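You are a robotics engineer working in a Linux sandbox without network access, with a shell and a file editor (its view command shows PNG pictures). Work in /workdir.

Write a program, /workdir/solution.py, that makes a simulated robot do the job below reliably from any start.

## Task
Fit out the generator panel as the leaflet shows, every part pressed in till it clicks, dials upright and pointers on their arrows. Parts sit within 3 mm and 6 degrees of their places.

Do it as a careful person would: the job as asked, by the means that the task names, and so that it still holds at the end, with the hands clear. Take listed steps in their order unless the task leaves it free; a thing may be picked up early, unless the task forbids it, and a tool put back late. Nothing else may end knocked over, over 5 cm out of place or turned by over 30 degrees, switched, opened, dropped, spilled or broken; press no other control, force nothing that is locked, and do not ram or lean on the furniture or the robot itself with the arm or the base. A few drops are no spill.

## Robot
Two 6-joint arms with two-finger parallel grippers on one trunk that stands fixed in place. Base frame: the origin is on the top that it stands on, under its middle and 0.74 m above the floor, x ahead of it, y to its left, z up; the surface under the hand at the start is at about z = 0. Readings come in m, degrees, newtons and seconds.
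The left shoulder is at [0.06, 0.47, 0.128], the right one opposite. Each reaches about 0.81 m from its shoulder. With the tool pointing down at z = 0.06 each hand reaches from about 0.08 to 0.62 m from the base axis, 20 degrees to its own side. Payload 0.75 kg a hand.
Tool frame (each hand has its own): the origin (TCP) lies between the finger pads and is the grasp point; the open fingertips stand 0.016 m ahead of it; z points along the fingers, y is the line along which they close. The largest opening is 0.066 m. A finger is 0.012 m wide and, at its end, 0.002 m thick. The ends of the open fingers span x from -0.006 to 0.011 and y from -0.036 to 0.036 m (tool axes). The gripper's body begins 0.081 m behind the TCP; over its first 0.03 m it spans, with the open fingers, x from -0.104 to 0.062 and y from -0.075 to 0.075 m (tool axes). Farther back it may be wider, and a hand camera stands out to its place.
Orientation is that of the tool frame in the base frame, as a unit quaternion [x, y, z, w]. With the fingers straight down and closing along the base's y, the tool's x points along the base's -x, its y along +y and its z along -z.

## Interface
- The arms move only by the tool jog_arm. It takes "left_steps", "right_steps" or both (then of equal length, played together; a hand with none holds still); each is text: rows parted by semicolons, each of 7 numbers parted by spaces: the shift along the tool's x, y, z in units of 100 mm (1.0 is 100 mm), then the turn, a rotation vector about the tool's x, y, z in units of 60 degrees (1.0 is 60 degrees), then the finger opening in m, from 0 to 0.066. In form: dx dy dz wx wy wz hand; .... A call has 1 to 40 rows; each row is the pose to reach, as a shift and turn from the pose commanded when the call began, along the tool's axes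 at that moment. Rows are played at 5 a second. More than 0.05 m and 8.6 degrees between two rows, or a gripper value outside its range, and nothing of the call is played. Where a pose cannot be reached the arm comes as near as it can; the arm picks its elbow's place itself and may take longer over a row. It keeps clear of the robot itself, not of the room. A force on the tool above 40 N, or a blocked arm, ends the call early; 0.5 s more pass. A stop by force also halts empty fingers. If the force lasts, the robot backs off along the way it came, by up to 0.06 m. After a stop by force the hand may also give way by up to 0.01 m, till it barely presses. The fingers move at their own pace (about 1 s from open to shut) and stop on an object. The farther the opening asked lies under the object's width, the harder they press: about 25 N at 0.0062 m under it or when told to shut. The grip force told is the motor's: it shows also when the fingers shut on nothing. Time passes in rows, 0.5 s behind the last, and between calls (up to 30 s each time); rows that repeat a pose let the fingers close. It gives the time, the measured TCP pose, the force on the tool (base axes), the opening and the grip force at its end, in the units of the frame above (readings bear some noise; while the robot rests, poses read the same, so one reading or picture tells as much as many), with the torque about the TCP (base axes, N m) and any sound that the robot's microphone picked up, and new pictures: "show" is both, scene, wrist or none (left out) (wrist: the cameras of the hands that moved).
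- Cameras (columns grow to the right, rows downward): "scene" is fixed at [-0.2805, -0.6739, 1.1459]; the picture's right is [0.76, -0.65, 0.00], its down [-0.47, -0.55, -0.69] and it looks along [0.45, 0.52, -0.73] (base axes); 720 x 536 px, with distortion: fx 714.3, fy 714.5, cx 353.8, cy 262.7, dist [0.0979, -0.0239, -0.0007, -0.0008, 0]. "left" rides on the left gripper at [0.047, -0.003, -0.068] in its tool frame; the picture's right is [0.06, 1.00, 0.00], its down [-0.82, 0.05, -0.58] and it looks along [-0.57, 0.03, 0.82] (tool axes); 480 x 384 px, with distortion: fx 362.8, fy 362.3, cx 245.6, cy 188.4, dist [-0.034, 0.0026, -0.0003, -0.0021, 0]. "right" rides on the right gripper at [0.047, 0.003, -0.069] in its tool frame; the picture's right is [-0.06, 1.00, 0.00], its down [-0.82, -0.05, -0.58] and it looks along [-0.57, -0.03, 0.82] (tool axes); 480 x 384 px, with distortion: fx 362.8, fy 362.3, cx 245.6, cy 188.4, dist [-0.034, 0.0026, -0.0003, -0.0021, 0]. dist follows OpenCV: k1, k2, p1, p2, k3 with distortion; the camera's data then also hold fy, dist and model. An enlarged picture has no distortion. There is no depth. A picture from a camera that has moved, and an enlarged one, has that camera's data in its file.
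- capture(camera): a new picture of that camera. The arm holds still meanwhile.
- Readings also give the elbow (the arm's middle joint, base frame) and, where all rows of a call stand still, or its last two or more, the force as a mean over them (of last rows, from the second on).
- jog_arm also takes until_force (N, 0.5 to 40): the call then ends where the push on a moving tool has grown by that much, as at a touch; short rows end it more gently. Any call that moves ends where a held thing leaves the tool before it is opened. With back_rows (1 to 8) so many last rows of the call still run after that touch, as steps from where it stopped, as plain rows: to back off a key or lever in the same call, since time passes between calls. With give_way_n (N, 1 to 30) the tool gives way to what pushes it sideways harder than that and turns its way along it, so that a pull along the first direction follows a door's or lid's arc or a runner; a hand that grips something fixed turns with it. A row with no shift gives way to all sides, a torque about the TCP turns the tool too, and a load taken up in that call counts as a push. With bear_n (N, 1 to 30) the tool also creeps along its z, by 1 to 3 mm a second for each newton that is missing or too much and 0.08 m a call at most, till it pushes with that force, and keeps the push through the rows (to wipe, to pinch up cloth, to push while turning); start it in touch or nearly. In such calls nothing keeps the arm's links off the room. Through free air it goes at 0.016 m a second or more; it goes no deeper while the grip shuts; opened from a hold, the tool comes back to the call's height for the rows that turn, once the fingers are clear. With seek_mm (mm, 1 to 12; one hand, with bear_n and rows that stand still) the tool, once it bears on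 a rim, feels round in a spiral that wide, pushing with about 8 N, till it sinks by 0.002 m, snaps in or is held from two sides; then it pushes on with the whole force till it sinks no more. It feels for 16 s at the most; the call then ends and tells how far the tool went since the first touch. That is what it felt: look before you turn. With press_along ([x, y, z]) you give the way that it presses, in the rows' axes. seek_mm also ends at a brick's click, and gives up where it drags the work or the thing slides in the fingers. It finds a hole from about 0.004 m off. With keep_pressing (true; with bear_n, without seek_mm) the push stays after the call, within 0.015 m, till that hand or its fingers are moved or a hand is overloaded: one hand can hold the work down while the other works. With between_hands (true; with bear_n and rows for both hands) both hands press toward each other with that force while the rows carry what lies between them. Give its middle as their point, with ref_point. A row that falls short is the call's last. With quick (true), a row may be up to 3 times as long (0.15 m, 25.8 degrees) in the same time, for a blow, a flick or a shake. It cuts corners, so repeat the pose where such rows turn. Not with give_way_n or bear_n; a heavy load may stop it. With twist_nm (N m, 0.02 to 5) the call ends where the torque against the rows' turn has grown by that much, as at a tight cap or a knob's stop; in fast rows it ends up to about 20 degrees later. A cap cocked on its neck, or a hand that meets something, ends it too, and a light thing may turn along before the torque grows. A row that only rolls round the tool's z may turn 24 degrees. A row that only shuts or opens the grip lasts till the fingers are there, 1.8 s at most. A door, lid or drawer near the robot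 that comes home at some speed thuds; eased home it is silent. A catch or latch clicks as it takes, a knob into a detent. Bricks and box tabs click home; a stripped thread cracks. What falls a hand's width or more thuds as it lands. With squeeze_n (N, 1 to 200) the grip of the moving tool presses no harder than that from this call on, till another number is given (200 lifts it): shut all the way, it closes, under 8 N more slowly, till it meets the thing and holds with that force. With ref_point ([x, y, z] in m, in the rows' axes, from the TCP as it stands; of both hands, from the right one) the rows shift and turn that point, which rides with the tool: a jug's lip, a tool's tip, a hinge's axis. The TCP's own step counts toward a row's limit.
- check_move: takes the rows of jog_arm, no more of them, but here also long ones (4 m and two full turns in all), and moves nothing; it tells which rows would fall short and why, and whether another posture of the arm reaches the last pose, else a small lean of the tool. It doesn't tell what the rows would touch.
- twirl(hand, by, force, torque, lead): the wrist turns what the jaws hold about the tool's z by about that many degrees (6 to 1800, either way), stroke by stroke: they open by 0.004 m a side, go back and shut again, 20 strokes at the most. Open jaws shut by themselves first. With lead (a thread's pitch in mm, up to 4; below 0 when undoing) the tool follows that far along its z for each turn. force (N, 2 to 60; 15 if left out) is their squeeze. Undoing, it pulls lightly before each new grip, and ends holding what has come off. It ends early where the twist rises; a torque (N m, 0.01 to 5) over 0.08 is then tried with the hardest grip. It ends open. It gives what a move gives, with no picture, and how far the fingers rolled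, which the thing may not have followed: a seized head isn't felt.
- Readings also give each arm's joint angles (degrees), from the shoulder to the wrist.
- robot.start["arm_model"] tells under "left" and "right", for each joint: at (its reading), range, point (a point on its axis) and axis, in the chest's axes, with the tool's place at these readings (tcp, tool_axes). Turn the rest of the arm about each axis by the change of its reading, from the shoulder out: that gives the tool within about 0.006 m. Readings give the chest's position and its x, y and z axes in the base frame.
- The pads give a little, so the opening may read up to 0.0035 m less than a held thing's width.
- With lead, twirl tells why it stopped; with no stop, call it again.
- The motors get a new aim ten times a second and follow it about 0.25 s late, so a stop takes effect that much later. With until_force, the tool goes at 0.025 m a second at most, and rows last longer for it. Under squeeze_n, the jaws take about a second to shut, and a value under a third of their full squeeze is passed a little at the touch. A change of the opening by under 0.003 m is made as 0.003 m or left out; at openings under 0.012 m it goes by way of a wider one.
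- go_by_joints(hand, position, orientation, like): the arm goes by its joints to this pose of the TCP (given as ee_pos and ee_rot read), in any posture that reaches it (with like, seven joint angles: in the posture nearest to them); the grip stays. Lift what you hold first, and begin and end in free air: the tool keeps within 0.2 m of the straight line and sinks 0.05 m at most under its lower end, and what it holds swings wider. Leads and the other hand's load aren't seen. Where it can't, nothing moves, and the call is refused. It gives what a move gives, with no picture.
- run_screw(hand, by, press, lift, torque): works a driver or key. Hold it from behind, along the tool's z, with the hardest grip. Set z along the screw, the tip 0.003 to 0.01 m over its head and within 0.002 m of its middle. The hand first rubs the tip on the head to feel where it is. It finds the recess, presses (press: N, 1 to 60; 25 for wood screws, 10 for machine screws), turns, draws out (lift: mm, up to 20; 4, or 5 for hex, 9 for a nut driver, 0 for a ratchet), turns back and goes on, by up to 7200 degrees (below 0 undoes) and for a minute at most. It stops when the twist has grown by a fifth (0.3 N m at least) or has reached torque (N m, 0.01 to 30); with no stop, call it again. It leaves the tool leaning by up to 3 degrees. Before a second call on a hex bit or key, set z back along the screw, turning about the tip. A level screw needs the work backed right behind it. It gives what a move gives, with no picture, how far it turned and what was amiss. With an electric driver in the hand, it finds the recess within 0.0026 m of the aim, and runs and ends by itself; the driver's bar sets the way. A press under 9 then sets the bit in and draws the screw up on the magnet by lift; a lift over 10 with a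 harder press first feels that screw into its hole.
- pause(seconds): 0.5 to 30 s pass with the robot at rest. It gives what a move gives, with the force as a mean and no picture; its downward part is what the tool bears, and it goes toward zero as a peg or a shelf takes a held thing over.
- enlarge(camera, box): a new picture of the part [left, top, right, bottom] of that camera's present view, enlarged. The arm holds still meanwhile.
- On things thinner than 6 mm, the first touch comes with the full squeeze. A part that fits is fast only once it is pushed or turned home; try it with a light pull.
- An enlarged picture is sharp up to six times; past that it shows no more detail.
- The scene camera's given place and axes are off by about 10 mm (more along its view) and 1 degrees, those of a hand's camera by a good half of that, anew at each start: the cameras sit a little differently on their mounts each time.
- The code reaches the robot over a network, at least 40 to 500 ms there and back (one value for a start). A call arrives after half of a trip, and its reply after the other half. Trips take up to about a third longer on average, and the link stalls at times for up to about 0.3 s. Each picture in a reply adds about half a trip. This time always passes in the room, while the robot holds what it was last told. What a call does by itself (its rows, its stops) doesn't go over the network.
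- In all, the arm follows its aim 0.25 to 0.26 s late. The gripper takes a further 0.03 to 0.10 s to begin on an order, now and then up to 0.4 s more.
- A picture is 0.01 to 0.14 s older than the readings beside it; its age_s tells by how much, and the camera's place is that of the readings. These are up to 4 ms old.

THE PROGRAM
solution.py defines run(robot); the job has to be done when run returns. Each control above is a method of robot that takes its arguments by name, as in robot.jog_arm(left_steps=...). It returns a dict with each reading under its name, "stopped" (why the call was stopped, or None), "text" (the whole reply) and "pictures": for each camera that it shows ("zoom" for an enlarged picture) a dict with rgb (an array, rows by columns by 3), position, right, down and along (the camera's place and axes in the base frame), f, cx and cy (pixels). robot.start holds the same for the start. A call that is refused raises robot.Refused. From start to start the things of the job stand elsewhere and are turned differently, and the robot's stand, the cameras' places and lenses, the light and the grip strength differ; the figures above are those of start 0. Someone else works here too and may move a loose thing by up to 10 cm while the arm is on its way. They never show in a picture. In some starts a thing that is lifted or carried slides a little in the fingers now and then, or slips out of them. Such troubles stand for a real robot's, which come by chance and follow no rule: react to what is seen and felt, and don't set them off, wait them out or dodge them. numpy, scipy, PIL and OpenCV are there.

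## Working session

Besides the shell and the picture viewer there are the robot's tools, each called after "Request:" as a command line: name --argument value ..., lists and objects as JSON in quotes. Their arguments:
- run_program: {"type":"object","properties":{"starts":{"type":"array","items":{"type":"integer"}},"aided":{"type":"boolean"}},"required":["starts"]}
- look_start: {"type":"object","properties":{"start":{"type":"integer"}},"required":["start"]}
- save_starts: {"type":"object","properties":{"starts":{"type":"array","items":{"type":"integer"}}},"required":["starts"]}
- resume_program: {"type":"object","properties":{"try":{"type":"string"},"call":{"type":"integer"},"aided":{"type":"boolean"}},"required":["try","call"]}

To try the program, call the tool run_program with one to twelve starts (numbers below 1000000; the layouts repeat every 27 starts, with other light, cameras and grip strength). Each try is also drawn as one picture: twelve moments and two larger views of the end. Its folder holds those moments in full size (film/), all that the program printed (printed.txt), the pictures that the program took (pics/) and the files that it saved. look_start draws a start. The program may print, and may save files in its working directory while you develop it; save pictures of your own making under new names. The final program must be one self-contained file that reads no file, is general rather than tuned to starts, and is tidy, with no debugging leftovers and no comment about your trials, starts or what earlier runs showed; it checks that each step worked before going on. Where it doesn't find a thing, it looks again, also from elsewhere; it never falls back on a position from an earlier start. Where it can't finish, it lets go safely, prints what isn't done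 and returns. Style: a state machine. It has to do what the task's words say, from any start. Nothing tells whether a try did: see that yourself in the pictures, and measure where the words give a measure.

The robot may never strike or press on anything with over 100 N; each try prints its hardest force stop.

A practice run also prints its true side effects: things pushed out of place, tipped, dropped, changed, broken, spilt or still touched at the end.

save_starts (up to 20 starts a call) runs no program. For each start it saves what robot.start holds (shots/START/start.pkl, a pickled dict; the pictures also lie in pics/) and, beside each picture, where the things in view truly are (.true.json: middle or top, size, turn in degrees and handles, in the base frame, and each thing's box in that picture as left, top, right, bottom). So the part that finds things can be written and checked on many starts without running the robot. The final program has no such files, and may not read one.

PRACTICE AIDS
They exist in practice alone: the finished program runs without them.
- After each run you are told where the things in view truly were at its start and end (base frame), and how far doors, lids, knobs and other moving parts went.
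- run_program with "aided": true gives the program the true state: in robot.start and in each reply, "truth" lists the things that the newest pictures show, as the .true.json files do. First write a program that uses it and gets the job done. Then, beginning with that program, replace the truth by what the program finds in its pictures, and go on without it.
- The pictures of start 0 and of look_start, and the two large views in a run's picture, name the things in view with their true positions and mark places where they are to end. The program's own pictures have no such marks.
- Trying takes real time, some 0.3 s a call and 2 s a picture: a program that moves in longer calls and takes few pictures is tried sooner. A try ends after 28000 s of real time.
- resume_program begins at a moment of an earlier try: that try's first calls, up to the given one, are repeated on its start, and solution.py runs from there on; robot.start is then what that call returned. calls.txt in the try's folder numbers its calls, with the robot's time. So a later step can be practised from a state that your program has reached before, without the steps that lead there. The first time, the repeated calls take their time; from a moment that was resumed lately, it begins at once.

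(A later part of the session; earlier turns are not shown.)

```bash
cd /workdir; cat dev/harness.py; cat dev/build.py; cat dev/ins.py
```

```text
# ---- development harness (never part of the final file)
import pickle as _pk, time as _tm, traceback as _tb, builtins as _bi, io as _io, zlib as _zl, os as _os, resource as _rs
_T0 = _tm.time(); _LOG = None; _REC = None; _OPT = {}
cv2.setNumThreads(1)
def log(*a):
    if _LOG: _bi.print('[%d %.0fs]' % (_REC.n, _REC.t), *a, file=_LOG, flush=True)
def print(*a):
    log('PRINT', *a)
    if not _LOG or not str(a[0]).startswith('Trouble'): _bi.print(*a)
_SHARED = {('k', k.name): k for k, _ in KIT}; _SHARED.update({('s', k.name): k.solid for k, _ in KIT}); _SHARED.update({'holder': HOLDER, 'shaft': SHAFT})
def _dump(obj):
    ids = {id(v): k for k, v in _SHARED.items()}
    class P(_pk.Pickler):
        def persistent_id(s, o):
            if id(o) in ids: return ids[id(o)]
            if o is _REC: return 'robot'
            if _REC and o is _REC.Refused: return 'refused'
            n = type(o).__name__
            if n in ('generator', 'chain'): return 'none'
            if n == 'View': return ('view', o.pose, o.focal, o.centre, np.packbits(o.clear > .5))
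            if n in ('Leg', 'Landing'): return ('tuple', n, tuple(o))
            if n in ('Job', 'Bench', 'Arm', 'Panel', 'Clutter', 'Step', 'Sighting', 'type') and isinstance(o, type) and o.__name__ in globals() and o.__module__ == Job.__module__: return ('class', o.__name__)
    f = _io.BytesIO(); P(f, 4).dump(obj); return _zl.compress(f.getvalue(), 3)
def _load(data):
    class U(_pk.Unpickler):
        def persistent_load(s, k):
            if k == 'robot': return _REC
            if k == 'refused': return _REC.Refused if _REC else Trouble
            if k == 'none': return None
            if k[0] == 'view':
                v = View(dict(rgb=np.zeros((384, 480, 3), 'u1'), f=k[2], cx=k[3][0], cy=k[3][1]), k[1]); v.clear = np.unpackbits(k[4]).reshape(384, 480).astype('f4'); return v
            if k[0] == 'tuple': return globals()[k[1]](*k[2])
            if k[0] == 'class': return globals()[k[1]]
            return _SHARED[k]
    return U(_io.BytesIO(_zl.decompress(data))).load()
class _Stop(BaseException): pass
def checkpoint(job, state):
    log('== ' + state.__name__, job.steps[0].kind.name if job.steps else '', 'cpu %.0f' % _tm.process_time())
    with open('states.pkl', 'ab') as f: _pk.dump((_REC.n, state.__name__, _dump(job)), f)
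    if _OPT.get('hook'): exec(_OPT['hook'], globals(), dict(job=job, state=state))
    if job.prepared and len(job.steps) <= 18 - _OPT.get('steps', 99) or _REC.t > _OPT.get('until', 1e9): raise _Stop()
def keep(tag, view, body, pose):
    with open('keep.pkl', 'ab') as f: _pk.dump((_REC.n, tag, getattr(body, 'name', 'panel'), pose), f)
_look = Arm.look
def _looked(arm):
    v = _look(arm)
    with open('keep.pkl', 'ab') as f: _pk.dump((_REC.n, 'view', arm.side, (v.pose, arm.tool, arm.opening, arm.table)), f)
    return v
Arm.look = _looked
class _Recorder:
    def __init__(s, robot):
        s.robot, s.start, s.Refused, s.n, s.t = robot, robot.start, robot.Refused, 0, 0
        s.f = open('rec.pkl', 'wb'); _pk.dump(robot.start, s.f)
    def __getattr__(s, name):
        def call(**k):
            r = getattr(s.robot, name)(**k); s.n += 1; s.t = r.get('time_s', s.t)
            lean = {a: b for a, b in r.items() if a != 'pictures'}
            lean['pictures'] = {c: {a: b for a, b in p.items() if a != 'rgb'} for c, p in r.get('pictures', {}).items()}
            _pk.dump((name, k, lean), s.f); s.f.flush()
            odd = [l for l in r['text'].split('\n') if l and not l.startswith(('time_s', 'left_', 'right_', 'chest', 'left joints', 'right joints', 'stops so far'))]
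            if name != 'enlarge' and (odd or r.get('stopped')): log('   <', name, ' | '.join(odd)[:330])
            return r
        return call
def _states(run):
    f = open(run + '/states.pkl', 'rb')
    try:
        while 1: yield _pk.load(f)
    except EOFError: pass
def run(robot):
    global _LOG, _REC
    np.set_printoptions(suppress=True, precision=2, linewidth=200)
    _LOG = open('log.txt', 'w'); _REC = _Recorder(robot)
    try:
        if _OPT.get('resume'):
            n, name, data = [e for e in _states('/workdir/' + _OPT['resume'][0]) if e[0] == _OPT['resume'][1]][0]
            _REC.n = n; job = _load(data); exec(_OPT.get('setup', ''), globals(), dict(job=job)); job.run(getattr(job, _OPT.get('state', name)))
        else:
            job = Job(_REC); job.run(job.prepare)
    except _Stop: pass
    except Exception as e:
        log(_tb.format_exc()); _bi.print('CRASH', repr(e)[:200])
    log('real %.0f s, cpu %.0f s, %d MB' % (_tm.time() - _T0, _tm.process_time(), _rs.getrusage(0).ru_maxrss / 1e3))
# build.py -> final file; build.py "dict(steps=3,resume=('runs/..',n))" -> with harness
import sys,glob
dev=len(sys.argv)>1
s=''.join(''.join(l for l in open(f) if '# build: drop' not in l and (dev or not l.rstrip().endswith('# dev'))) for f in sorted(glob.glob('/workdir/src/*.py')))
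if dev:
    s+=open('/workdir/dev/harness.py').read(); open('/workdir/dev/sol.py','w').write(s); s+='_OPT.update(%r)\n'%eval(sys.argv[1])
open('/workdir/solution.py','w').write(s); compile(s,'solution.py','exec'); print(len(s.splitlines()),'lines')
# ins.py pattern runs.. : one line per step, with all attempts
import sys,re
pat=sys.argv[1]
for run in sys.argv[2:]:
    row=''; name=None; t0=0
    def flush():
        if row and re.search(pat,row): print(row)
    for l in open(run+'/log.txt'):
        m=re.match(r'\[(\d+) (\d+)s\] (.*)',l)
        if not m: continue
        n,ts,t=m.groups(); t=re.sub(r'\[ +','[',re.sub(' +',' ',t)).strip(); w=t.split()
        v=re.search(r'\[(.*?)\]',t)
        try: v=[float(x) for x in v.group(1).split()]
        except Exception: v=None
        if t.startswith('== '):
            st=w[1]
            if st=='choose' and (name is None or done): flush(); row='%s@%s %s:'%(run.split('/')[-1].replace('start',''),n,' '.join(w[2:-2])); name=1; done=False
            if st in('search','recover','give_up'): row+=' %s@%s'%(st.upper(),n)
            if st=='insert': row+=' |I@%s'%n
        if t.startswith('leg'): row+=' |'+re.search(r'(left|right) lean \S+',t).group(0).replace(' lean','').replace('left','L').replace('right','R')
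        if t.startswith('hold') and (float(w[3])<.7 or abs(v[0])>1 or abs(v[2])>1 or abs(v[4])>2.5): row+=' h%s(%.1f,%.1f,%.0f)'%(w[3][1:],v[0],v[2],v[4])
        if t.startswith('grip') and float(w[2])<.5: row+=' g%s'%w[2][1:]
        if t.startswith('panel') and (float(w[2])<.65 or max(map(abs,v[:2]))>2): row+=' p%s(%.1f,%.1f)'%(w[2][1:],v[0],v[1])
        if t.startswith('at mouth') and max(map(abs,v[:2]))>1: row+=' M(%.1f,%.1f)'%tuple(v[:2])
        if t.startswith('dipped'): row+=' d'+w[1]
        if t.startswith('sought'): row+=' S'+w[1]
        if t.startswith('entered'): row+=' e%s(%.1f,%.1f)'%(w[1],v[0],v[1])+(' t'+w[-1] if float(w[-1])>3 else '')
        if t.startswith('askew') and abs(float(w[1]))>1: row+=' a'+w[1]
        if t.startswith('lowered'): row+=' l'+w[1]
        if t.startswith('bear'):
            d=[float(x) for x in re.findall(r'\[(.*?)\]',t)[1].split()]; row+=' B%s(%.1f,%.1f,%.1f)'%(w[1],*d[:3])
        if t.startswith('pressed'): row+=' P%s%s'%('!' if 'True' in t else '',w[3])
        if t.startswith('pushed'): row+=' PUSH%s'%('!' if 'True' in t else '')
        if t.startswith('verify'):
            row+=' v%s%s/%s(%.1f,%.1f,%.1f,%.0f)'%('!' if 'True' in t else '',w[3][1:],w[5][1:],*v[:3],v[5]); done='True' in t
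        if t.startswith('face'): row+=' f%s/%s'%(w[1][1:],w[3])
        if t.startswith('relocate'): row+=' RELOC'
        if 'passed its limit' in t: row+=' STOP'
        if t.startswith('PRINT'):
            row+=' <<'+t[6:].replace('Trouble: ','')[:50]+'>>'
            if 'No click' in t: done=True
        if t.startswith('== give_up'): done=True
    flush()
```

```bash
cd /workdir; tail -qn1 runs/028_start*/log.txt; python3 dev/build.py "dict()"; df -h /workdir | tail -1; du -sh runs
```

```text
[1092 1953s] real 2209 s, cpu 94 s, 277 MB
[1290 2291s] real 2514 s, cpu 157 s, 277 MB
[1663 2629s] real 3069 s, cpu 159 s, 283 MB
[1180 1831s] real 2246 s, cpu 108 s, 281 MB
[1040 1562s] real 1985 s, cpu 88 s, 274 MB
[1128 1968s] real 2347 s, cpu 93 s, 281 MB
2263 lines
/dev/vda        252G  3.5G   78G   5% /
2.1G	runs
```

Request:
run_program --starts '[14,2,6,12,23,26,7,8]'

```text
start 14: the program ran to its end; ended at 1693 s after 1172 calls; force stops 0; side effects: none; picture: runs/031_start14/film.png
truly, at the start (base frame, m): generator panel middle [0.32, 0.11, 0.033], turned -90.0 degrees; square speed meter middle [0.436, 0.347, 0.02], turned 133.0 degrees; round oil gauge middle [0.28, -0.212, 0.02], turned 165.0 degrees; alarm buzzer middle [0.293, 0.351, 0.017], turned -171.0 degrees; red mushroom button middle [0.42, -0.145, 0.024], turned 39.0 degrees; panel bulb middle [0.47, 0.27, 0.007], turned 105.0 degrees; panel bulb middle [0.186, 0.027, 0.007], turned -163.0 degrees; panel bulb middle [0.257, 0.399, 0.007], turned -40.0 degrees; panel bulb middle [0.549, -0.185, 0.007], turned 16.0 degrees; white lamp lens middle [0.61, -0.179, 0.014], turned -173.0 degrees; green lamp lens middle [0.458, 0.489, 0.014], turned -60.0 degrees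; orange lamp lens middle [0.27, -0.139, 0.014], turned -90.0 degrees; red lamp lens middle [0.516, 0.397, 0.014], turned 158.0 degrees; blue push button middle [0.148, -0.136, 0.013], turned 17.0 degrees; green push button middle [0.111, 0.115, 0.013], turned -85.0 degrees; red push button middle [0.495, -0.171, 0.013], turned -154.0 degrees
truly, at the end (base frame, m): generator panel middle [0.32, 0.11, 0.033], turned -90.0 degrees; square speed meter middle [0.38, 0.228, 0.044], turned -90.0 degrees; round oil gauge middle [0.38, 0.152, 0.044], turned -90.0 degrees; alarm buzzer middle [0.38, 0.08, 0.049], turned -51.0 degrees; red mushroom button middle [0.38, -0.002, 0.056], turned -35.0 degrees; panel bulb middle [0.314, 0.073, 0.064], turned 45.0 degrees; white lamp lens middle [0.314, 0.238, 0.067], turned -143.0 degrees; green lamp lens middle [0.314, 0.183, 0.067], turned 180.0 degrees; orange lamp lens middle [0.314, 0.128, 0.067], turned -104.0 degrees; red lamp lens middle [0.314, 0.073, 0.067], turned -112.0 degrees; blue push button middle [0.254, 0.238, 0.049], turned 162.0 degrees; green push button middle [0.254, 0.183, 0.049], turned 156.0 degrees; red push button middle [0.254, 0.128, 0.049], turned 131.0 degrees; yellow push button middle [0.254, 0.073, 0.049], turned -118.0 degrees; black pointer knob middle [0.312, -0.002, 0.063], turned -89.0 degrees; grey pointer knob middle [0.252, -0.002, 0.063], turned -92.0 degrees
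All parts are in.

start 2: the program ran to its end; ended at 1729 s after 1153 calls; force stops 1, the hardest at 40 N; side effects: none; picture: runs/031_start2/film.png
truly, at the start (base frame, m): generator panel middle [0.249, 0.115, 0.033], turned -11.0 degrees; square speed meter middle [0.516, 0.499, 0.02], turned -96.0 degrees; round oil gauge middle [0.499, -0.071, 0.02], turned -116.0 degrees; alarm buzzer middle [0.203, 0.282, 0.017], turned 107.0 degrees; red mushroom button middle [0.093, -0.1, 0.024], turned -126.0 degrees; panel bulb middle [0.393, 0.505, 0.007], turned -96.0 degrees; panel bulb middle [0.323, -0.066, 0.007], turned 65.0 degrees; panel bulb middle [0.238, 0.386, 0.007], turned -126.0 degrees; panel bulb middle [0.157, -0.097, 0.007], turned 147.0 degrees; white lamp lens middle [0.47, 0.028, 0.014], turned 30.0 degrees; green lamp lens middle [0.288, 0.385, 0.014], turned -161.0 degrees; orange lamp lens middle [0.369, -0.067, 0.014], turned 18.0 degrees; red lamp lens middle [0.135, 0.318, 0.014], turned -166.0 degrees; blue push button middle [0.431, -0.095, 0.013], turned -83.0 degrees; green push button middle [0.372, 0.427, 0.013], turned -68.0 degrees; red push button middle [0.581, -0.054, 0.013], turned 142.0 degrees
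truly, at the end (base frame, m): generator panel middle [0.249, 0.115, 0.033], turned -11.0 degrees; square speed meter middle [0.144, 0.196, 0.044], turned -11.0 degrees; round oil gauge middle [0.218, 0.182, 0.044], turned -11.0 degrees; alarm buzzer middle [0.289, 0.169, 0.049], turned -68.0 degrees; red mushroom button middle [0.37, 0.154, 0.056], turned -151.0 degrees; panel bulb middle [0.284, 0.103, 0.064], turned 161.0 degrees; white lamp lens middle [0.122, 0.133, 0.067], turned -130.0 degrees; green lamp lens middle [0.176, 0.123, 0.067], turned -157.0 degrees; orange lamp lens middle [0.23, 0.113, 0.067], turned -68.0 degrees; red lamp lens middle [0.284, 0.103, 0.067], turned -146.0 degrees; blue push button middle [0.111, 0.074, 0.049], turned -10.0 degrees; green push button middle [0.165, 0.064, 0.049], turned 34.0 degrees; red push button middle [0.219, 0.054, 0.049], turned -40.0 degrees; yellow push button middle [0.273, 0.044, 0.049], turned -133.0 degrees; black pointer knob middle [0.357, 0.087, 0.063], turned -11.0 degrees; grey pointer knob middle [0.346, 0.028, 0.063], turned -10.0 degrees
All parts are in.

start 6: the program ran to its end; ended at 1522 s after 1086 calls; force stops 0; side effects: none; picture: runs/031_start6/film.png
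truly, at the start (base frame, m): generator panel middle [0.319, 0.168, 0.033], turned -89.0 degrees; square speed meter middle [0.503, 0.544, 0.02], turned -106.0 degrees; round oil gauge middle [0.34, -0.077, 0.02], turned 167.0 degrees; alarm buzzer middle [0.256, 0.425, 0.017], turned 96.0 degrees; red mushroom button middle [0.143, -0.124, 0.024], turned 113.0 degrees; panel bulb middle [0.255, 0.368, 0.007], turned 87.0 degrees; panel bulb middle [0.471, 0.036, 0.007], turned 108.0 degrees; panel bulb middle [0.453, 0.391, 0.007], turned -162.0 degrees; panel bulb middle [0.148, -0.026, 0.007], turned 163.0 degrees; white lamp lens middle [0.355, -0.172, 0.014], turned 154.0 degrees; green lamp lens middle [0.151, 0.291, 0.014], turned 69.0 degrees; orange lamp lens middle [0.502, -0.149, 0.014], turned -4.0 degrees; red lamp lens middle [0.603, 0.483, 0.014], turned -36.0 degrees; blue push button middle [0.154, 0.109, 0.013], turned -109.0 degrees; green push button middle [0.16, 0.166, 0.013], turned 111.0 degrees; red push button middle [0.217, -0.088, 0.013], turned -175.0 degrees
truly, at the end (base frame, m): generator panel middle [0.319, 0.168, 0.033], turned -89.0 degrees; square speed meter middle [0.377, 0.287, 0.044], turned -89.0 degrees; round oil gauge middle [0.378, 0.211, 0.044], turned -89.0 degrees; alarm buzzer middle [0.379, 0.139, 0.049], turned 52.0 degrees; red mushroom button middle [0.381, 0.057, 0.056], turned 39.0 degrees; panel bulb middle [0.312, 0.186, 0.064], turned 63.0 degrees; panel bulb middle [0.311, 0.241, 0.064], turned -133.0 degrees; white lamp lens middle [0.311, 0.296, 0.067], turned -115.0 degrees; green lamp lens middle [0.311, 0.241, 0.067], turned 24.0 degrees; orange lamp lens middle [0.312, 0.186, 0.067], turned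 -93.0 degrees; red lamp lens middle [0.313, 0.131, 0.067], turned 115.0 degrees; blue push button middle [0.251, 0.295, 0.049], turned -105.0 degrees; green push button middle [0.251, 0.24, 0.049], turned 179.0 degrees; red push button middle [0.252, 0.185, 0.049], turned -104.0 degrees; yellow push button middle [0.253, 0.13, 0.049], turned 12.0 degrees; black pointer knob middle [0.313, 0.056, 0.063], turned -90.0 degrees
All parts are in.

start 12: the program ran to its end; ended at 1576 s after 1116 calls; force stops 0; side effects: none; picture: runs/031_start12/film.png
truly, at the start (base frame, m): generator panel middle [0.328, 0.218, 0.033], turned -94.0 degrees; square speed meter middle [0.456, 0.513, 0.02], turned 91.0 degrees; round oil gauge middle [0.604, -0.156, 0.02], turned -141.0 degrees; alarm buzzer middle [0.043, 0.307, 0.017], turned 21.0 degrees; red mushroom button middle [0.161, 0.051, 0.024], turned 56.0 degrees; panel bulb middle [0.161, 0.585, 0.007], turned -156.0 degrees; panel bulb middle [0.47, 0.118, 0.007], turned -98.0 degrees; panel bulb middle [0.554, 0.439, 0.007], turned -53.0 degrees; panel bulb middle [0.235, -0.025, 0.007], turned -156.0 degrees; white lamp lens middle [0.285, -0.013, 0.014], turned 33.0 degrees; green lamp lens middle [0.491, 0.443, 0.014], turned -39.0 degrees; orange lamp lens middle [0.49, -0.075, 0.014], turned -122.0 degrees; red lamp lens middle [0.126, 0.246, 0.014], turned 1.0 degrees; blue push button middle [0.406, -0.114, 0.013], turned -18.0 degrees; green push button middle [0.106, 0.314, 0.013], turned -128.0 degrees; red push button middle [0.377, -0.011, 0.013], turned 165.0 degrees
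truly, at the end (base frame, m): generator panel middle [0.328, 0.218, 0.033], turned -94.0 degrees; square speed meter middle [0.397, 0.331, 0.044], turned -94.0 degrees; round oil gauge middle [0.391, 0.256, 0.044], turned -94.0 degrees; alarm buzzer middle [0.386, 0.184, 0.049], turned -119.0 degrees; red mushroom button middle [0.38, 0.102, 0.056], turned -156.0 degrees; panel bulb middle [0.32, 0.182, 0.064], turned 161.0 degrees; panel bulb middle [0.332, 0.346, 0.064], turned -78.0 degrees; white lamp lens middle [0.332, 0.346, 0.067], turned -49.0 degrees; green lamp lens middle [0.328, 0.292, 0.067], turned 103.0 degrees; orange lamp lens middle [0.324, 0.237, 0.067], turned 131.0 degrees; red lamp lens middle [0.32, 0.182, 0.067], turned 116.0 degrees; blue push button middle [0.272, 0.351, 0.049], turned -124.0 degrees; green push button middle [0.268, 0.296, 0.049], turned 173.0 degrees; red push button middle [0.264, 0.241, 0.049], turned 160.0 degrees; yellow push button middle [0.26, 0.186, 0.049], turned -53.0 degrees; black pointer knob middle [0.312, 0.107, 0.063], turned -95.0 degrees
All parts are in.

start 23: the program ran to its end; ended at 1640 s after 1073 calls; force stops 0; side effects: none; picture: runs/031_start23/film.png
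truly, at the start (base frame, m): generator panel middle [0.32, 0.11, 0.033], turned -90.0 degrees; square speed meter middle [0.287, 0.457, 0.02], turned -77.0 degrees; round oil gauge middle [0.557, -0.234, 0.02], turned 175.0 degrees; alarm buzzer middle [0.49, 0.429, 0.017], turned -174.0 degrees; red mushroom button middle [0.275, -0.108, 0.024], turned 135.0 degrees; panel bulb middle [0.055, 0.297, 0.007], turned 68.0 degrees; panel bulb middle [0.172, -0.121, 0.007], turned 35.0 degrees; panel bulb middle [0.474, 0.14, 0.007], turned -91.0 degrees; panel bulb middle [0.226, -0.181, 0.007], turned 145.0 degrees; white lamp lens middle [0.16, -0.048, 0.014], turned 154.0 degrees; green lamp lens middle [0.33, 0.382, 0.014], turned -53.0 degrees; orange lamp lens middle [0.356, -0.14, 0.014], turned 42.0 degrees; red lamp lens middle [0.533, 0.481, 0.014], turned 32.0 degrees; blue push button middle [0.127, 0.04, 0.013], turned -77.0 degrees; green push button middle [0.104, 0.151, 0.013], turned -115.0 degrees; red push button middle [0.444, -0.173, 0.013], turned 118.0 degrees
truly, at the end (base frame, m): generator panel middle [0.32, 0.11, 0.033], turned -90.0 degrees; square speed meter middle [0.38, 0.228, 0.044], turned -90.0 degrees; round oil gauge middle [0.38, 0.152, 0.044], turned -89.0 degrees; alarm buzzer middle [0.38, 0.08, 0.049], turned -98.0 degrees; red mushroom button middle [0.38, -0.002, 0.056], turned 60.0 degrees; white lamp lens middle [0.314, 0.238, 0.067], turned 139.0 degrees; green lamp lens middle [0.314, 0.183, 0.067], turned 8.0 degrees; orange lamp lens middle [0.314, 0.128, 0.067], turned 13.0 degrees; red lamp lens middle [0.314, 0.073, 0.067], turned -104.0 degrees; blue push button middle [0.254, 0.238, 0.049], turned -67.0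 degrees; green push button middle [0.254, 0.183, 0.049], turned -59.0 degrees; red push button middle [0.254, 0.128, 0.049], turned 41.0 degrees; yellow push button middle [0.254, 0.073, 0.049], turned 85.0 degrees; black pointer knob middle [0.312, -0.002, 0.063], turned -84.0 degrees; grey pointer knob middle [0.252, -0.002, 0.063], turned -94.0 degrees; console backplane middle [0.32, -0.55, 0.013], turned -90.0 degrees
All parts are in.

start 26: the program ran to its end; ended at 5706 s after 3201 calls; force stops 3, the hardest at 56 N; side effects: none; picture: runs/031_start26/film.png
truly, at the start (base frame, m): generator panel middle [0.32, 0.11, 0.033], turned -90.0 degrees; square speed meter middle [0.531, 0.423, 0.02], turned -125.0 degrees; round oil gauge middle [0.442, -0.18, 0.02], turned -112.0 degrees; alarm buzzer middle [0.379, 0.385, 0.017], turned 115.0 degrees; red mushroom button middle [0.191, -0.144, 0.024], turned 128.0 degrees; panel bulb middle [0.461, 0.229, 0.007], turned 149.0 degrees; panel bulb middle [0.194, -0.209, 0.007], turned 164.0 degrees; panel bulb middle [0.322, 0.378, 0.007], turned 69.0 degrees; panel bulb middle [0.104, 0.044, 0.007], turned 110.0 degrees; white lamp lens middle [0.263, -0.162, 0.014], turned -34.0 degrees; green lamp lens middle [0.253, 0.429, 0.014], turned -110.0 degrees; orange lamp lens middle [0.462, 0.094, 0.014], turned -73.0 degrees; red lamp lens middle [0.357, 0.318, 0.014], turned 106.0 degrees; blue push button middle [0.511, -0.163, 0.013], turned 147.0 degrees; green push button middle [0.198, 0.312, 0.013], turned -134.0 degrees; red push button middle [0.346, -0.154, 0.013], turned 178.0 degrees
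truly, at the end (base frame, m): 
Not done: the bulb at (-128, -6) mm on the panel
Not done: the white lens at (-128, -6) mm on the panel
Not done: the bulb at (37, -6) mm on the panel
Not done: the red lens at (37, -6) mm on the panel
Not done: the red button at (-18, -66) mm on the panel

start 7: the program ran to its end; ended at 1651 s after 1095 calls; force stops 0; side effects: none; picture: runs/031_start7/film.png
truly, at the start (base frame, m): generator panel middle [0.324, 0.148, 0.033], turned -85.0 degrees; square speed meter middle [0.089, 0.333, 0.02], turned 112.0 degrees; round oil gauge middle [0.565, -0.193, 0.02], turned 22.0 degrees; alarm buzzer middle [0.328, 0.383, 0.017], turned -79.0 degrees; red mushroom button middle [0.093, -0.11, 0.024], turned 149.0 degrees; panel bulb middle [0.177, 0.39, 0.007], turned -20.0 degrees; panel bulb middle [0.153, 0.151, 0.007], turned -135.0 degrees; panel bulb middle [0.581, 0.424, 0.007], turned 96.0 degrees; panel bulb middle [0.419, -0.128, 0.007], turned 148.0 degrees; white lamp lens middle [0.479, -0.157, 0.014], turned -36.0 degrees; green lamp lens middle [0.081, 0.169, 0.014], turned -163.0 degrees; orange lamp lens middle [0.167, 0.071, 0.014], turned 17.0 degrees; red lamp lens middle [0.516, 0.339, 0.014], turned -77.0 degrees; blue push button middle [0.179, -0.058, 0.013], turned 31.0 degrees; green push button middle [0.505, 0.422, 0.013], turned -175.0 degrees; red push button middle [0.236, -0.152, 0.013], turned -118.0 degrees
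truly, at the end (base frame, m): generator panel middle [0.324, 0.148, 0.033], turned -85.0 degrees; square speed meter middle [0.375, 0.27, 0.044], turned -85.0 degrees; round oil gauge middle [0.381, 0.195, 0.044], turned -85.0 degrees; alarm buzzer middle [0.386, 0.123, 0.049], turned -2.0 degrees; red mushroom button middle [0.393, 0.041, 0.056], turned 3.0 degrees; panel bulb middle [0.317, 0.165, 0.064], turned 143.0 degrees; white lamp lens middle [0.308, 0.275, 0.067], turned -72.0 degrees; green lamp lens middle [0.312, 0.22, 0.067], turned 126.0 degrees; orange lamp lens middle [0.317, 0.165, 0.067], turned 97.0 degrees; red lamp lens middle [0.321, 0.111, 0.067], turned -87.0 degrees; blue push button middle [0.248, 0.27, 0.049], turned 69.0 degrees; green push button middle [0.253, 0.215, 0.049], turned -177.0 degrees; red push button middle [0.257, 0.161, 0.049], turned -87.0 degrees; yellow push button middle [0.261, 0.106, 0.049], turned 77.0 degrees; black pointer knob middle [0.325, 0.036, 0.063], turned -85.0 degrees; grey pointer knob middle [0.265, 0.031, 0.063], turned -87.0 degrees
All parts are in.

start 8: the program ran to its end; ended at 1512 s after 1020 calls; force stops 0; side effects: none; picture: runs/031_start8/film.png
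truly, at the start (base frame, m): generator panel middle [0.32, 0.16, 0.033], turned -90.0 degrees; square speed meter middle [0.493, 0.457, 0.02], turned 19.0 degrees; round oil gauge middle [0.546, -0.125, 0.02], turned -103.0 degrees; alarm buzzer middle [0.263, 0.401, 0.017], turned -45.0 degrees; red mushroom button middle [0.349, -0.163, 0.024], turned 90.0 degrees; panel bulb middle [0.442, 0.547, 0.007], turned -69.0 degrees; panel bulb middle [0.435, -0.077, 0.007], turned 80.0 degrees; panel bulb middle [0.459, 0.131, 0.007], turned 80.0 degrees; panel bulb middle [0.17, 0.161, 0.007], turned 46.0 degrees; white lamp lens middle [0.463, 0.06, 0.014], turned 2.0 degrees; green lamp lens middle [0.196, 0.457, 0.014], turned 32.0 degrees; orange lamp lens middle [0.363, -0.087, 0.014], turned -93.0 degrees; red lamp lens middle [0.32, 0.38, 0.014], turned -174.0 degrees; blue push button middle [0.299, -0.089, 0.013], turned 53.0 degrees; green push button middle [0.294, 0.469, 0.013], turned 165.0 degrees; red push button middle [0.169, 0.032, 0.013], turned -15.0 degrees
truly, at the end (base frame, m): generator panel middle [0.32, 0.16, 0.033], turned -90.0 degrees; square speed meter middle [0.38, 0.278, 0.044], turned -90.0 degrees; round oil gauge middle [0.38, 0.202, 0.044], turned -90.0 degrees; alarm buzzer middle [0.38, 0.13, 0.049], turned 44.0 degrees; red mushroom button middle [0.38, 0.048, 0.056], turned -105.0 degrees; panel bulb middle [0.314, 0.178, 0.064], turned -61.0 degrees; panel bulb middle [0.314, 0.123, 0.064], turned -123.0 degrees; white lamp lens middle [0.314, 0.288, 0.067], turned 92.0 degrees; green lamp lens middle [0.314, 0.233, 0.067], turned -134.0 degrees; orange lamp lens middle [0.314, 0.178, 0.067], turned -154.0 degrees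; red lamp lens middle [0.314, 0.123, 0.067], turned -53.0 degrees; blue push button middle [0.254, 0.288, 0.049], turned 178.0 degrees; green push button middle [0.254, 0.233, 0.049], turned 87.0 degrees; red push button middle [0.254, 0.178, 0.049], turned 110.0 degrees; yellow push button middle [0.254, 0.123, 0.049], turned 165.0 degrees; black pointer knob middle [0.312, 0.048, 0.063], turned -88.0 degrees
All parts are in.
```

```bash
cd /workdir; python3 dev/ins.py '<<|STOP|SEARCH|PUSH' runs/031_start{14,2,6,12,23,7,8} | cut -c1-900
```

```text
031_14@144 oil gauge: |L -45 |L -0 |I@183 f.81/-0.5 f.82/0.0 d4.2 S5.2 h.83(3.9,-0.3,8) f.80/0.0 e5.3(-0.1,0.2) t7.9 f.56/0.0 d1.1 S7.8 f.58/0.0 e7.9(0.3,-0.4) l0.9 B12(-0.2,-0.1,-0.4) B18(-0.2,-0.1,-0.6) P0.7 v.51/.81(0.3,0.1,-0.2,0) B12(-0.1,0.1,-0.2) B18(-0.3,0.4,-1.1) PUSH! v!.59/.84(-0.1,0.2,-1.5,0)
031_14@1085 black knob: |L -0 <<the black knob does not show where it was>> RECOVER@1092 |R 5 |I@1114 f.81/-2.0 f.83/0.5 d2.8 S10.8 f.79/-0.5 e9.8(0.5,0.0) l2.7 B12(-0.2,0.0,0.0) B18(-0.2,-0.8,-1.3) P!1.5 v!.86/.84(0.1,-0.0,1.8,2)
031_14@1170 : <<All parts are in.>>
031_2@230 mushroom button: |L 30 <<the mushroom button does not show where it was>> RECOVER@235 |R -45 |L -5 |I@281 d6.5 e7.1(0.1,-0.6) l0.8 B12(-0.3,0.6,-1.6) P!-0.7 v!.27/.97(0.4,-0.8,-1.4,0)
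031_2@385 bulb: |R -45 STOP STOP <<the right arm was halted: stopped in row 2 (right >> RECOVER@396 |R -45 <<the bulb does not show where it was>> RECOVER@403 |R -10 |L -50 h.69(-0.1,0.2,0) |L 5 |I@471 d7.1 e6.9(-0.3,0.2) l0.7 B12(-0.2,-0.3,-1.4) P!-0.6 v!.31/.80(-0.1,0.1,-0.2,-0)
031_2@1151 : <<All parts are in.>>
031_6@1085 : <<All parts are in.>>
031_12@98 speed meter: |L -0 <<the speed meter does not show where it was>> RECOVER@104 |L -5 |I@126 f.67/0.0 f.66/0.0 d5.9 f.67/0.0 e6.0(0.3,-0.6) l0.8 B12(-0.4,-0.4,-1.5) P!-0.4 v!.54/.74(-0.3,-0.3,-0.3,0)
031_12@863 red button: |R -38 |L -0 |I@904 d5.2 e5.1(0.1,0.6) l1.5 B12(-0.1,0.1,-0.5) B18(-0.1,0.2,-0.5) P1.2 v.48/.71(0.9,0.7,-0.7,0) B12(-0.4,-0.4,-1.1) PUSH! v!.44/.62(1.5,0.5,-3.3,-0)
031_12@1115 : <<All parts are in.>>
031_23@137 oil gauge: |R 10 |L -30 |I@177 f.80/0.0 f.78/0.5 d6.8 f.79/0.0 e6.5(0.1,-0.2) l1.3 B12(0.1,-0.4,-0.3) B18(-0.1,-0.0,-0.3) P1.5 v.36/.87(0.9,0.1,0.6,1) B12(0.1,0.1,-0.0) B18(-0.1,0.3,-0.4) PUSH! v!.55/.78(-0.0,0.1,-1.1,1)
031_23@1072 : <<All parts are in.>>
031_7@134 oil gauge: |R 10 |L 10 |I@172 f.90/-0.5 f.89/0.0 d5.4 h.77(-2.4,-0.9,-6) f.86/-0.5 e5.1(-1.3,1.1) t5.7 f.89/0.0 M(-1.5,0.9) d1.1 S2.4 h.78(-1.1,-0.5,-3) f.88/0.0 e2.2(2.0,0.5) t3.3 f.89/0.0 M(-0.7,1.0) d0.5 S7.4 f.89/0.0 e7.8(-1.1,0.8) l3.1 B12(-0.0,-0.1,-0.2) B18(-0.1,-0.1,-0.2) P2.9 v.51/.87(-0.1,0.1,-0.4,0) B12(-0.1,0.0,-0.2) B18(-0.6,0.3,-1.1) PUSH! v!.54/.79(0.2,0.1,-1.7,0)
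031_7@1052 grey knob: |R -5 <<the grey knob does not show where it was>> RECOVER@1057 |R -10 |I@1074 f.79/-0.5 f.82/-0.5 p.59(-0.5,0.8) M(-0.2,1.2) d0.8 S9.6 f.80/-0.5 e10.0(0.7,-0.4) l2.7 B12(0.0,-0.0,-0.1) B18(-0.1,-0.5,-1.2) P!1.6 v!.71/.83(0.0,-0.3,0.1,-1)
031_7@1094 : <<All parts are in.>>
031_8@1019 : <<All parts are in.>>
```

```bash
cd /workdir; python3 dev/ins.py '.' runs/031_start26 | cut -c1-2500
```

```text
031_26@100 speed meter: |L -0 |I@114 f.76/0.0 f.76/0.0 M(-1.2,0.5) d6.1 f.74/0.0 e6.2(0.5,-0.7) l1.4 B12(-0.1,0.5,-1.4) B18(0.1,0.5,-2.5) P!-1.0 v!.54/.98(-0.1,-0.0,-0.3,-0)
031_26@135 oil gauge: |R 15 |L 10 |I@174 f.85/0.5 f.85/0.0 d7.1 f.85/0.0 e7.5(-0.0,-0.6) l0.3 B12(-0.0,0.2,-0.3) B18(0.0,0.2,-1.6) P!-1.3 v!.55/.81(-0.1,0.1,-1.1,-0)
031_26@194 buzzer: |L -0 |I@208 M(0.2,-1.1) d5.0 S7.1 e8.9(0.8,-1.5) l0.9 B12(-0.1,-0.1,-2.6) P!-1.5 v!.52/.97(0.2,-0.1,-0.5,-0)
031_26@228 mushroom button: |R 5 |I@243 d6.3 e5.8(0.5,-0.2) l0.5 B12(0.1,0.2,-1.7) P!-1.0 v!.36/.92(0.2,-0.4,-1.5,0)
031_26@262 bulb: |L -50 |L -0 |I@304 d6.4 h.89(-0.7,-8.4,-16) e-2.1(0.1,-0.6) t15.9 h.88(0.8,8.8,17) d6.5 h.64(-0.2,-0.1,-1) e6.2(0.4,-0.4) l1.0 B12(-0.0,-0.1,-1.0) B18(-0.1,0.1,-2.5) P-1.4 v.07/.75(0.0,-0.8,0.6,0) <<the bulb is not home in its socket>> RECOVER@335 |L -10 |L -45 |L -0 |I@406 d0.5 S0.5 h.76(-6.6,-6.9,-2) e-6.4(8.2,-1.6) h.95(6.4,-7.2,2) STOP STOP <<the left arm was halted: stopped in row 2 (left ha>> RECOVER@427 |L -0 |I@452 M(-1.2,1.0) d-1.7 S-1.7 e-1.5(1.8,2.0) d-1.9 S-1.5 e-1.6(2.6,2.5) d-1.6 S-1.5 e-1.6(2.9,3.3) d-1.3 S-1.2 e-1.4(1.4,1.8) M(0.7,1.1) d-2.0 S-1.9 e-1.8(2.8,2.8) <<the bulb did not enter its socket>> RECOVER@509 |L 15 |L 40 |L 5 |I@589 M(-2.3,1.2) STOP STOP <<the left arm was halted: stopped in row 5 (left ha>> RECOVER@599 h.64(-17.2,-1.3,-21) h.59(0.1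,-0.1,-0) |L 10 |L -50 |L -5 |I@676 M(-1.1,0.6) d-1.8 S-2.0 h.80(0.2,-5.5,-7) e-7.3(0.0,0.9) t6.4 h.65(3.0,7.3,-11) d0.1 S-0.1 h.56(1.0,0.0,2) e-0.4(1.2,-0.4) h.68(3.8,5.1,5) M(-1.1,-1.0) d8.1 h.57(-0.1,0.1,0) e8.6(0.5,0.1) l-0.4 B12(-8.2,4.5,-16.6) B18(-8.3,4.7,-16.5) P-16.7 v.05/.72(0.1,0.1,0.8,-0) <<the bulb is not home in its socket>> RECOVER@717 |L 18 |L 40 |L -0 |I@787 M(-0.8,1.7) d1.3 S1.4 h.73(0.3,6.7,3) e8.1(2.8,0.7) l2.2 B12(-0.1,0.2,0.0) B18(-0.4,0.4,0.1) P2.3 v.08/.70(0.3,0.1,0.3,-0) <<the bulb is not home in its socket>> RECOVER@808 |R -10 |L -45 h.69(0.1,0.0,0) |L -0 |I@889 M(-1.3,0.5) d0.9 S0.9 h.71(3.5,-10.1,16) e-8.9(-0.7,-1.4) t15.4 h.83(-2.5,-3.5,-16) STOP STOP <<the left arm was halted: stopped in row 2 (left ha>> RECOVER@909 |L -0 |I@935 d-0.2 S5.1 h.69(0.6,-0.6,1) e4.9(-0.1,0.6) l4.8 B12(0.1,-0.1,-0.4) B18(0.6,0.2,-6.6) P-1.8 v.11/.63(0.3,0.4,1.1,-0) <<the bulb is not home in its socket>> RECOVER@955 SEARCH@1001 SEARCH@1016 SEARCH@1105 SEARCH@1123 <<the bulb was not found>> RECOVER@1132 SEARCH@1134 SEARCH@1196 <<the bulb was not found>> GIVE_UP@1238
031_26@1238 bulb: SEARCH@1238 SEARCH@1292 <<the bulb was not found>> RECOVER@1332 SEARCH@1334 SEARCH@1407 SEARCH@1425 SEARCH@1506 <<the bulb was not found>> RECOVER@1531 SEARCH@1533 SEARCH@1546 SEARCH@1563 |L 5 |I@1585 d7.0 e7.6(-0.3,0.2) l1.0 B12(0.4,-0.5,-1.7) B18(0.6,0.0,-3.0) P!-2.0 v!.26/.78(-0.2,-0.8,0.1,0)
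031_26@1604 bulb: |L -9 <<the fingers shut to 16 mm on the bulb>> RECOVER@1620 |L -50 g.42 |L -10 |L 40 |L -0 |I@1717 d6.2 e7.2(-0.3,0.1) l0.1 B12(0.3,-0.1,-4.2) P!-4.1 v!.24/.77(-0.1,-0.2,-0.5,0)
031_26@1736 bulb: SEARCH@1736 <<the bulb was not found>> RECOVER@1820 SEARCH@1822 SEARCH@1848 SEARCH@1871 SEARCH@1887 SEARCH@1948 <<the bulb was not found>> RECOVER@1948 SEARCH@1951 SEARCH@1988 SEARCH@2075 <<the bulb was not found>> RECOVER@2090 SEARCH@2092 SEARCH@2105 SEARCH@2201 <<the bulb was not found>> GIVE_UP@2281
031_26@2281 green lens: |L -0 |I@2295 d6.0 h.91(0.5,0.1,3) e5.7(0.8,0.2) t3.3 l1.1 B12(-0.1,0.3,-1.6) P!-0.5 v!.42/.87(0.7,-0.1,-2.4,-0)
031_26@2314 orange lens: |L -0 |I@2327 d5.8 e5.8(0.0,0.1) l1.5 B12(0.3,0.3,-1.2) P!0.3 v!.49/.89(0.2,0.3,-0.5,-0)
031_26@2346 blue button: |R 33 |L 10 |I@2388 d6.6 e6.2(-0.3,0.4) l1.4 B12(-0.4,0.5,-0.9) P!0.5 v!.61/.81(0.2,0.2,-1.3,-0)
031_26@2406 green button: |L 38 |L -0 |I@2441 d7.5 e7.4(0.5,-0.4) l0.9 P!0.9 v!.58/.79(0.4,-0.1,-0.1,0)
031_26@2457 red button: |R 38 |L 10 |I@2497 h.90(-7.9,-1.5,-16) d0.5 S0.8 h.85(8.6,2.6,19) e1.9(9.6,-0.1) t18.2 d3.6 S4.3 h.64(-0.6,1.1,-1) e5.9(0.6,-0.3) l10.4 B12(-0.1,-0.9,-1.1) B18(0.1,-0.6,-3.5) P6.9 v.26/.19(0.6,0.4,-0.4,0) <<the red button is not home in its socket>> RECOVER@2528 SEARCH@2540 SEARCH@2551 SEARCH@2561 SEARCH@2584 |L -0 <<the fingers shut to 21 mm on the red button>> RECOVER@2641 |L 5 <<the fingers shut to 21 mm on the red button>> RECOVER@2658 SEARCH@2669 <<the red button was not found>> RECOVER@2768 SEARCH@2770 |L -5 <<the red button does not show where it was>> RECOVER@2777 SEARCH@2787 SEARCH@2822 <<the red button was not found>> RECOVER@2902 SEARCH@2904 SEARCH@2925 <<the red button was not found>> GIVE_UP@3023
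031_26@3023 yellow button: |L -3 |L 38 |L -0 |I@3084 d7.6 e7.1(-0.1,0.1) l1.5 B12(0.1,0.6,-0.9) P!0.5 v!.53/.82(-0.1,0.3,-0.2,-0)
031_26@3102 black knob: |L 5 |I@3115 f.88/-1.0 f.90/2.5 d6.4 f.90/-2.0 e7.6(0.1,-0.0) a-1.8 l2.7 B12(-0.4,0.3,-1.5) P!1.4 v!.85/.76(-0.2,-0.3,1.4,-0)
031_26@3133 grey knob: |L -15 |I@3147 f.93/3.0 f.92/-0.0 d-1.7 S-1.9 f.92/0.5 e-2.2(2.2,0.9) f.92/0.5 p.74(-2.4,-0.1) d-1.5 S-1.4 f.89/-0.0 e-1.6(1.0,-1.0) f.90/0.5 d-1.5 S-1.4 f.88/1.5 e-1.5(2.2,1.1) f.88/-0.0 d-0.0 S9.3 f.88/-0.0 e9.7(-0.8,-1.9) l3.7 B12(0.0,0.2,-0.9) P!2.9 v!.50/.82(-0.1,0.8,0.8,-0)
031_26@3200 : <<Not done: the bulb at (-128, -6) mm on the panel>> <<Not done: the white lens at (-128, -6) mm on the p>> <<Not done: the bulb at (37, -6) mm on the panel>> <<Not done: the red lens at (37, -6) mm on the panel>> <<Not done: the red button at (-18, -66) mm on the p>>
```

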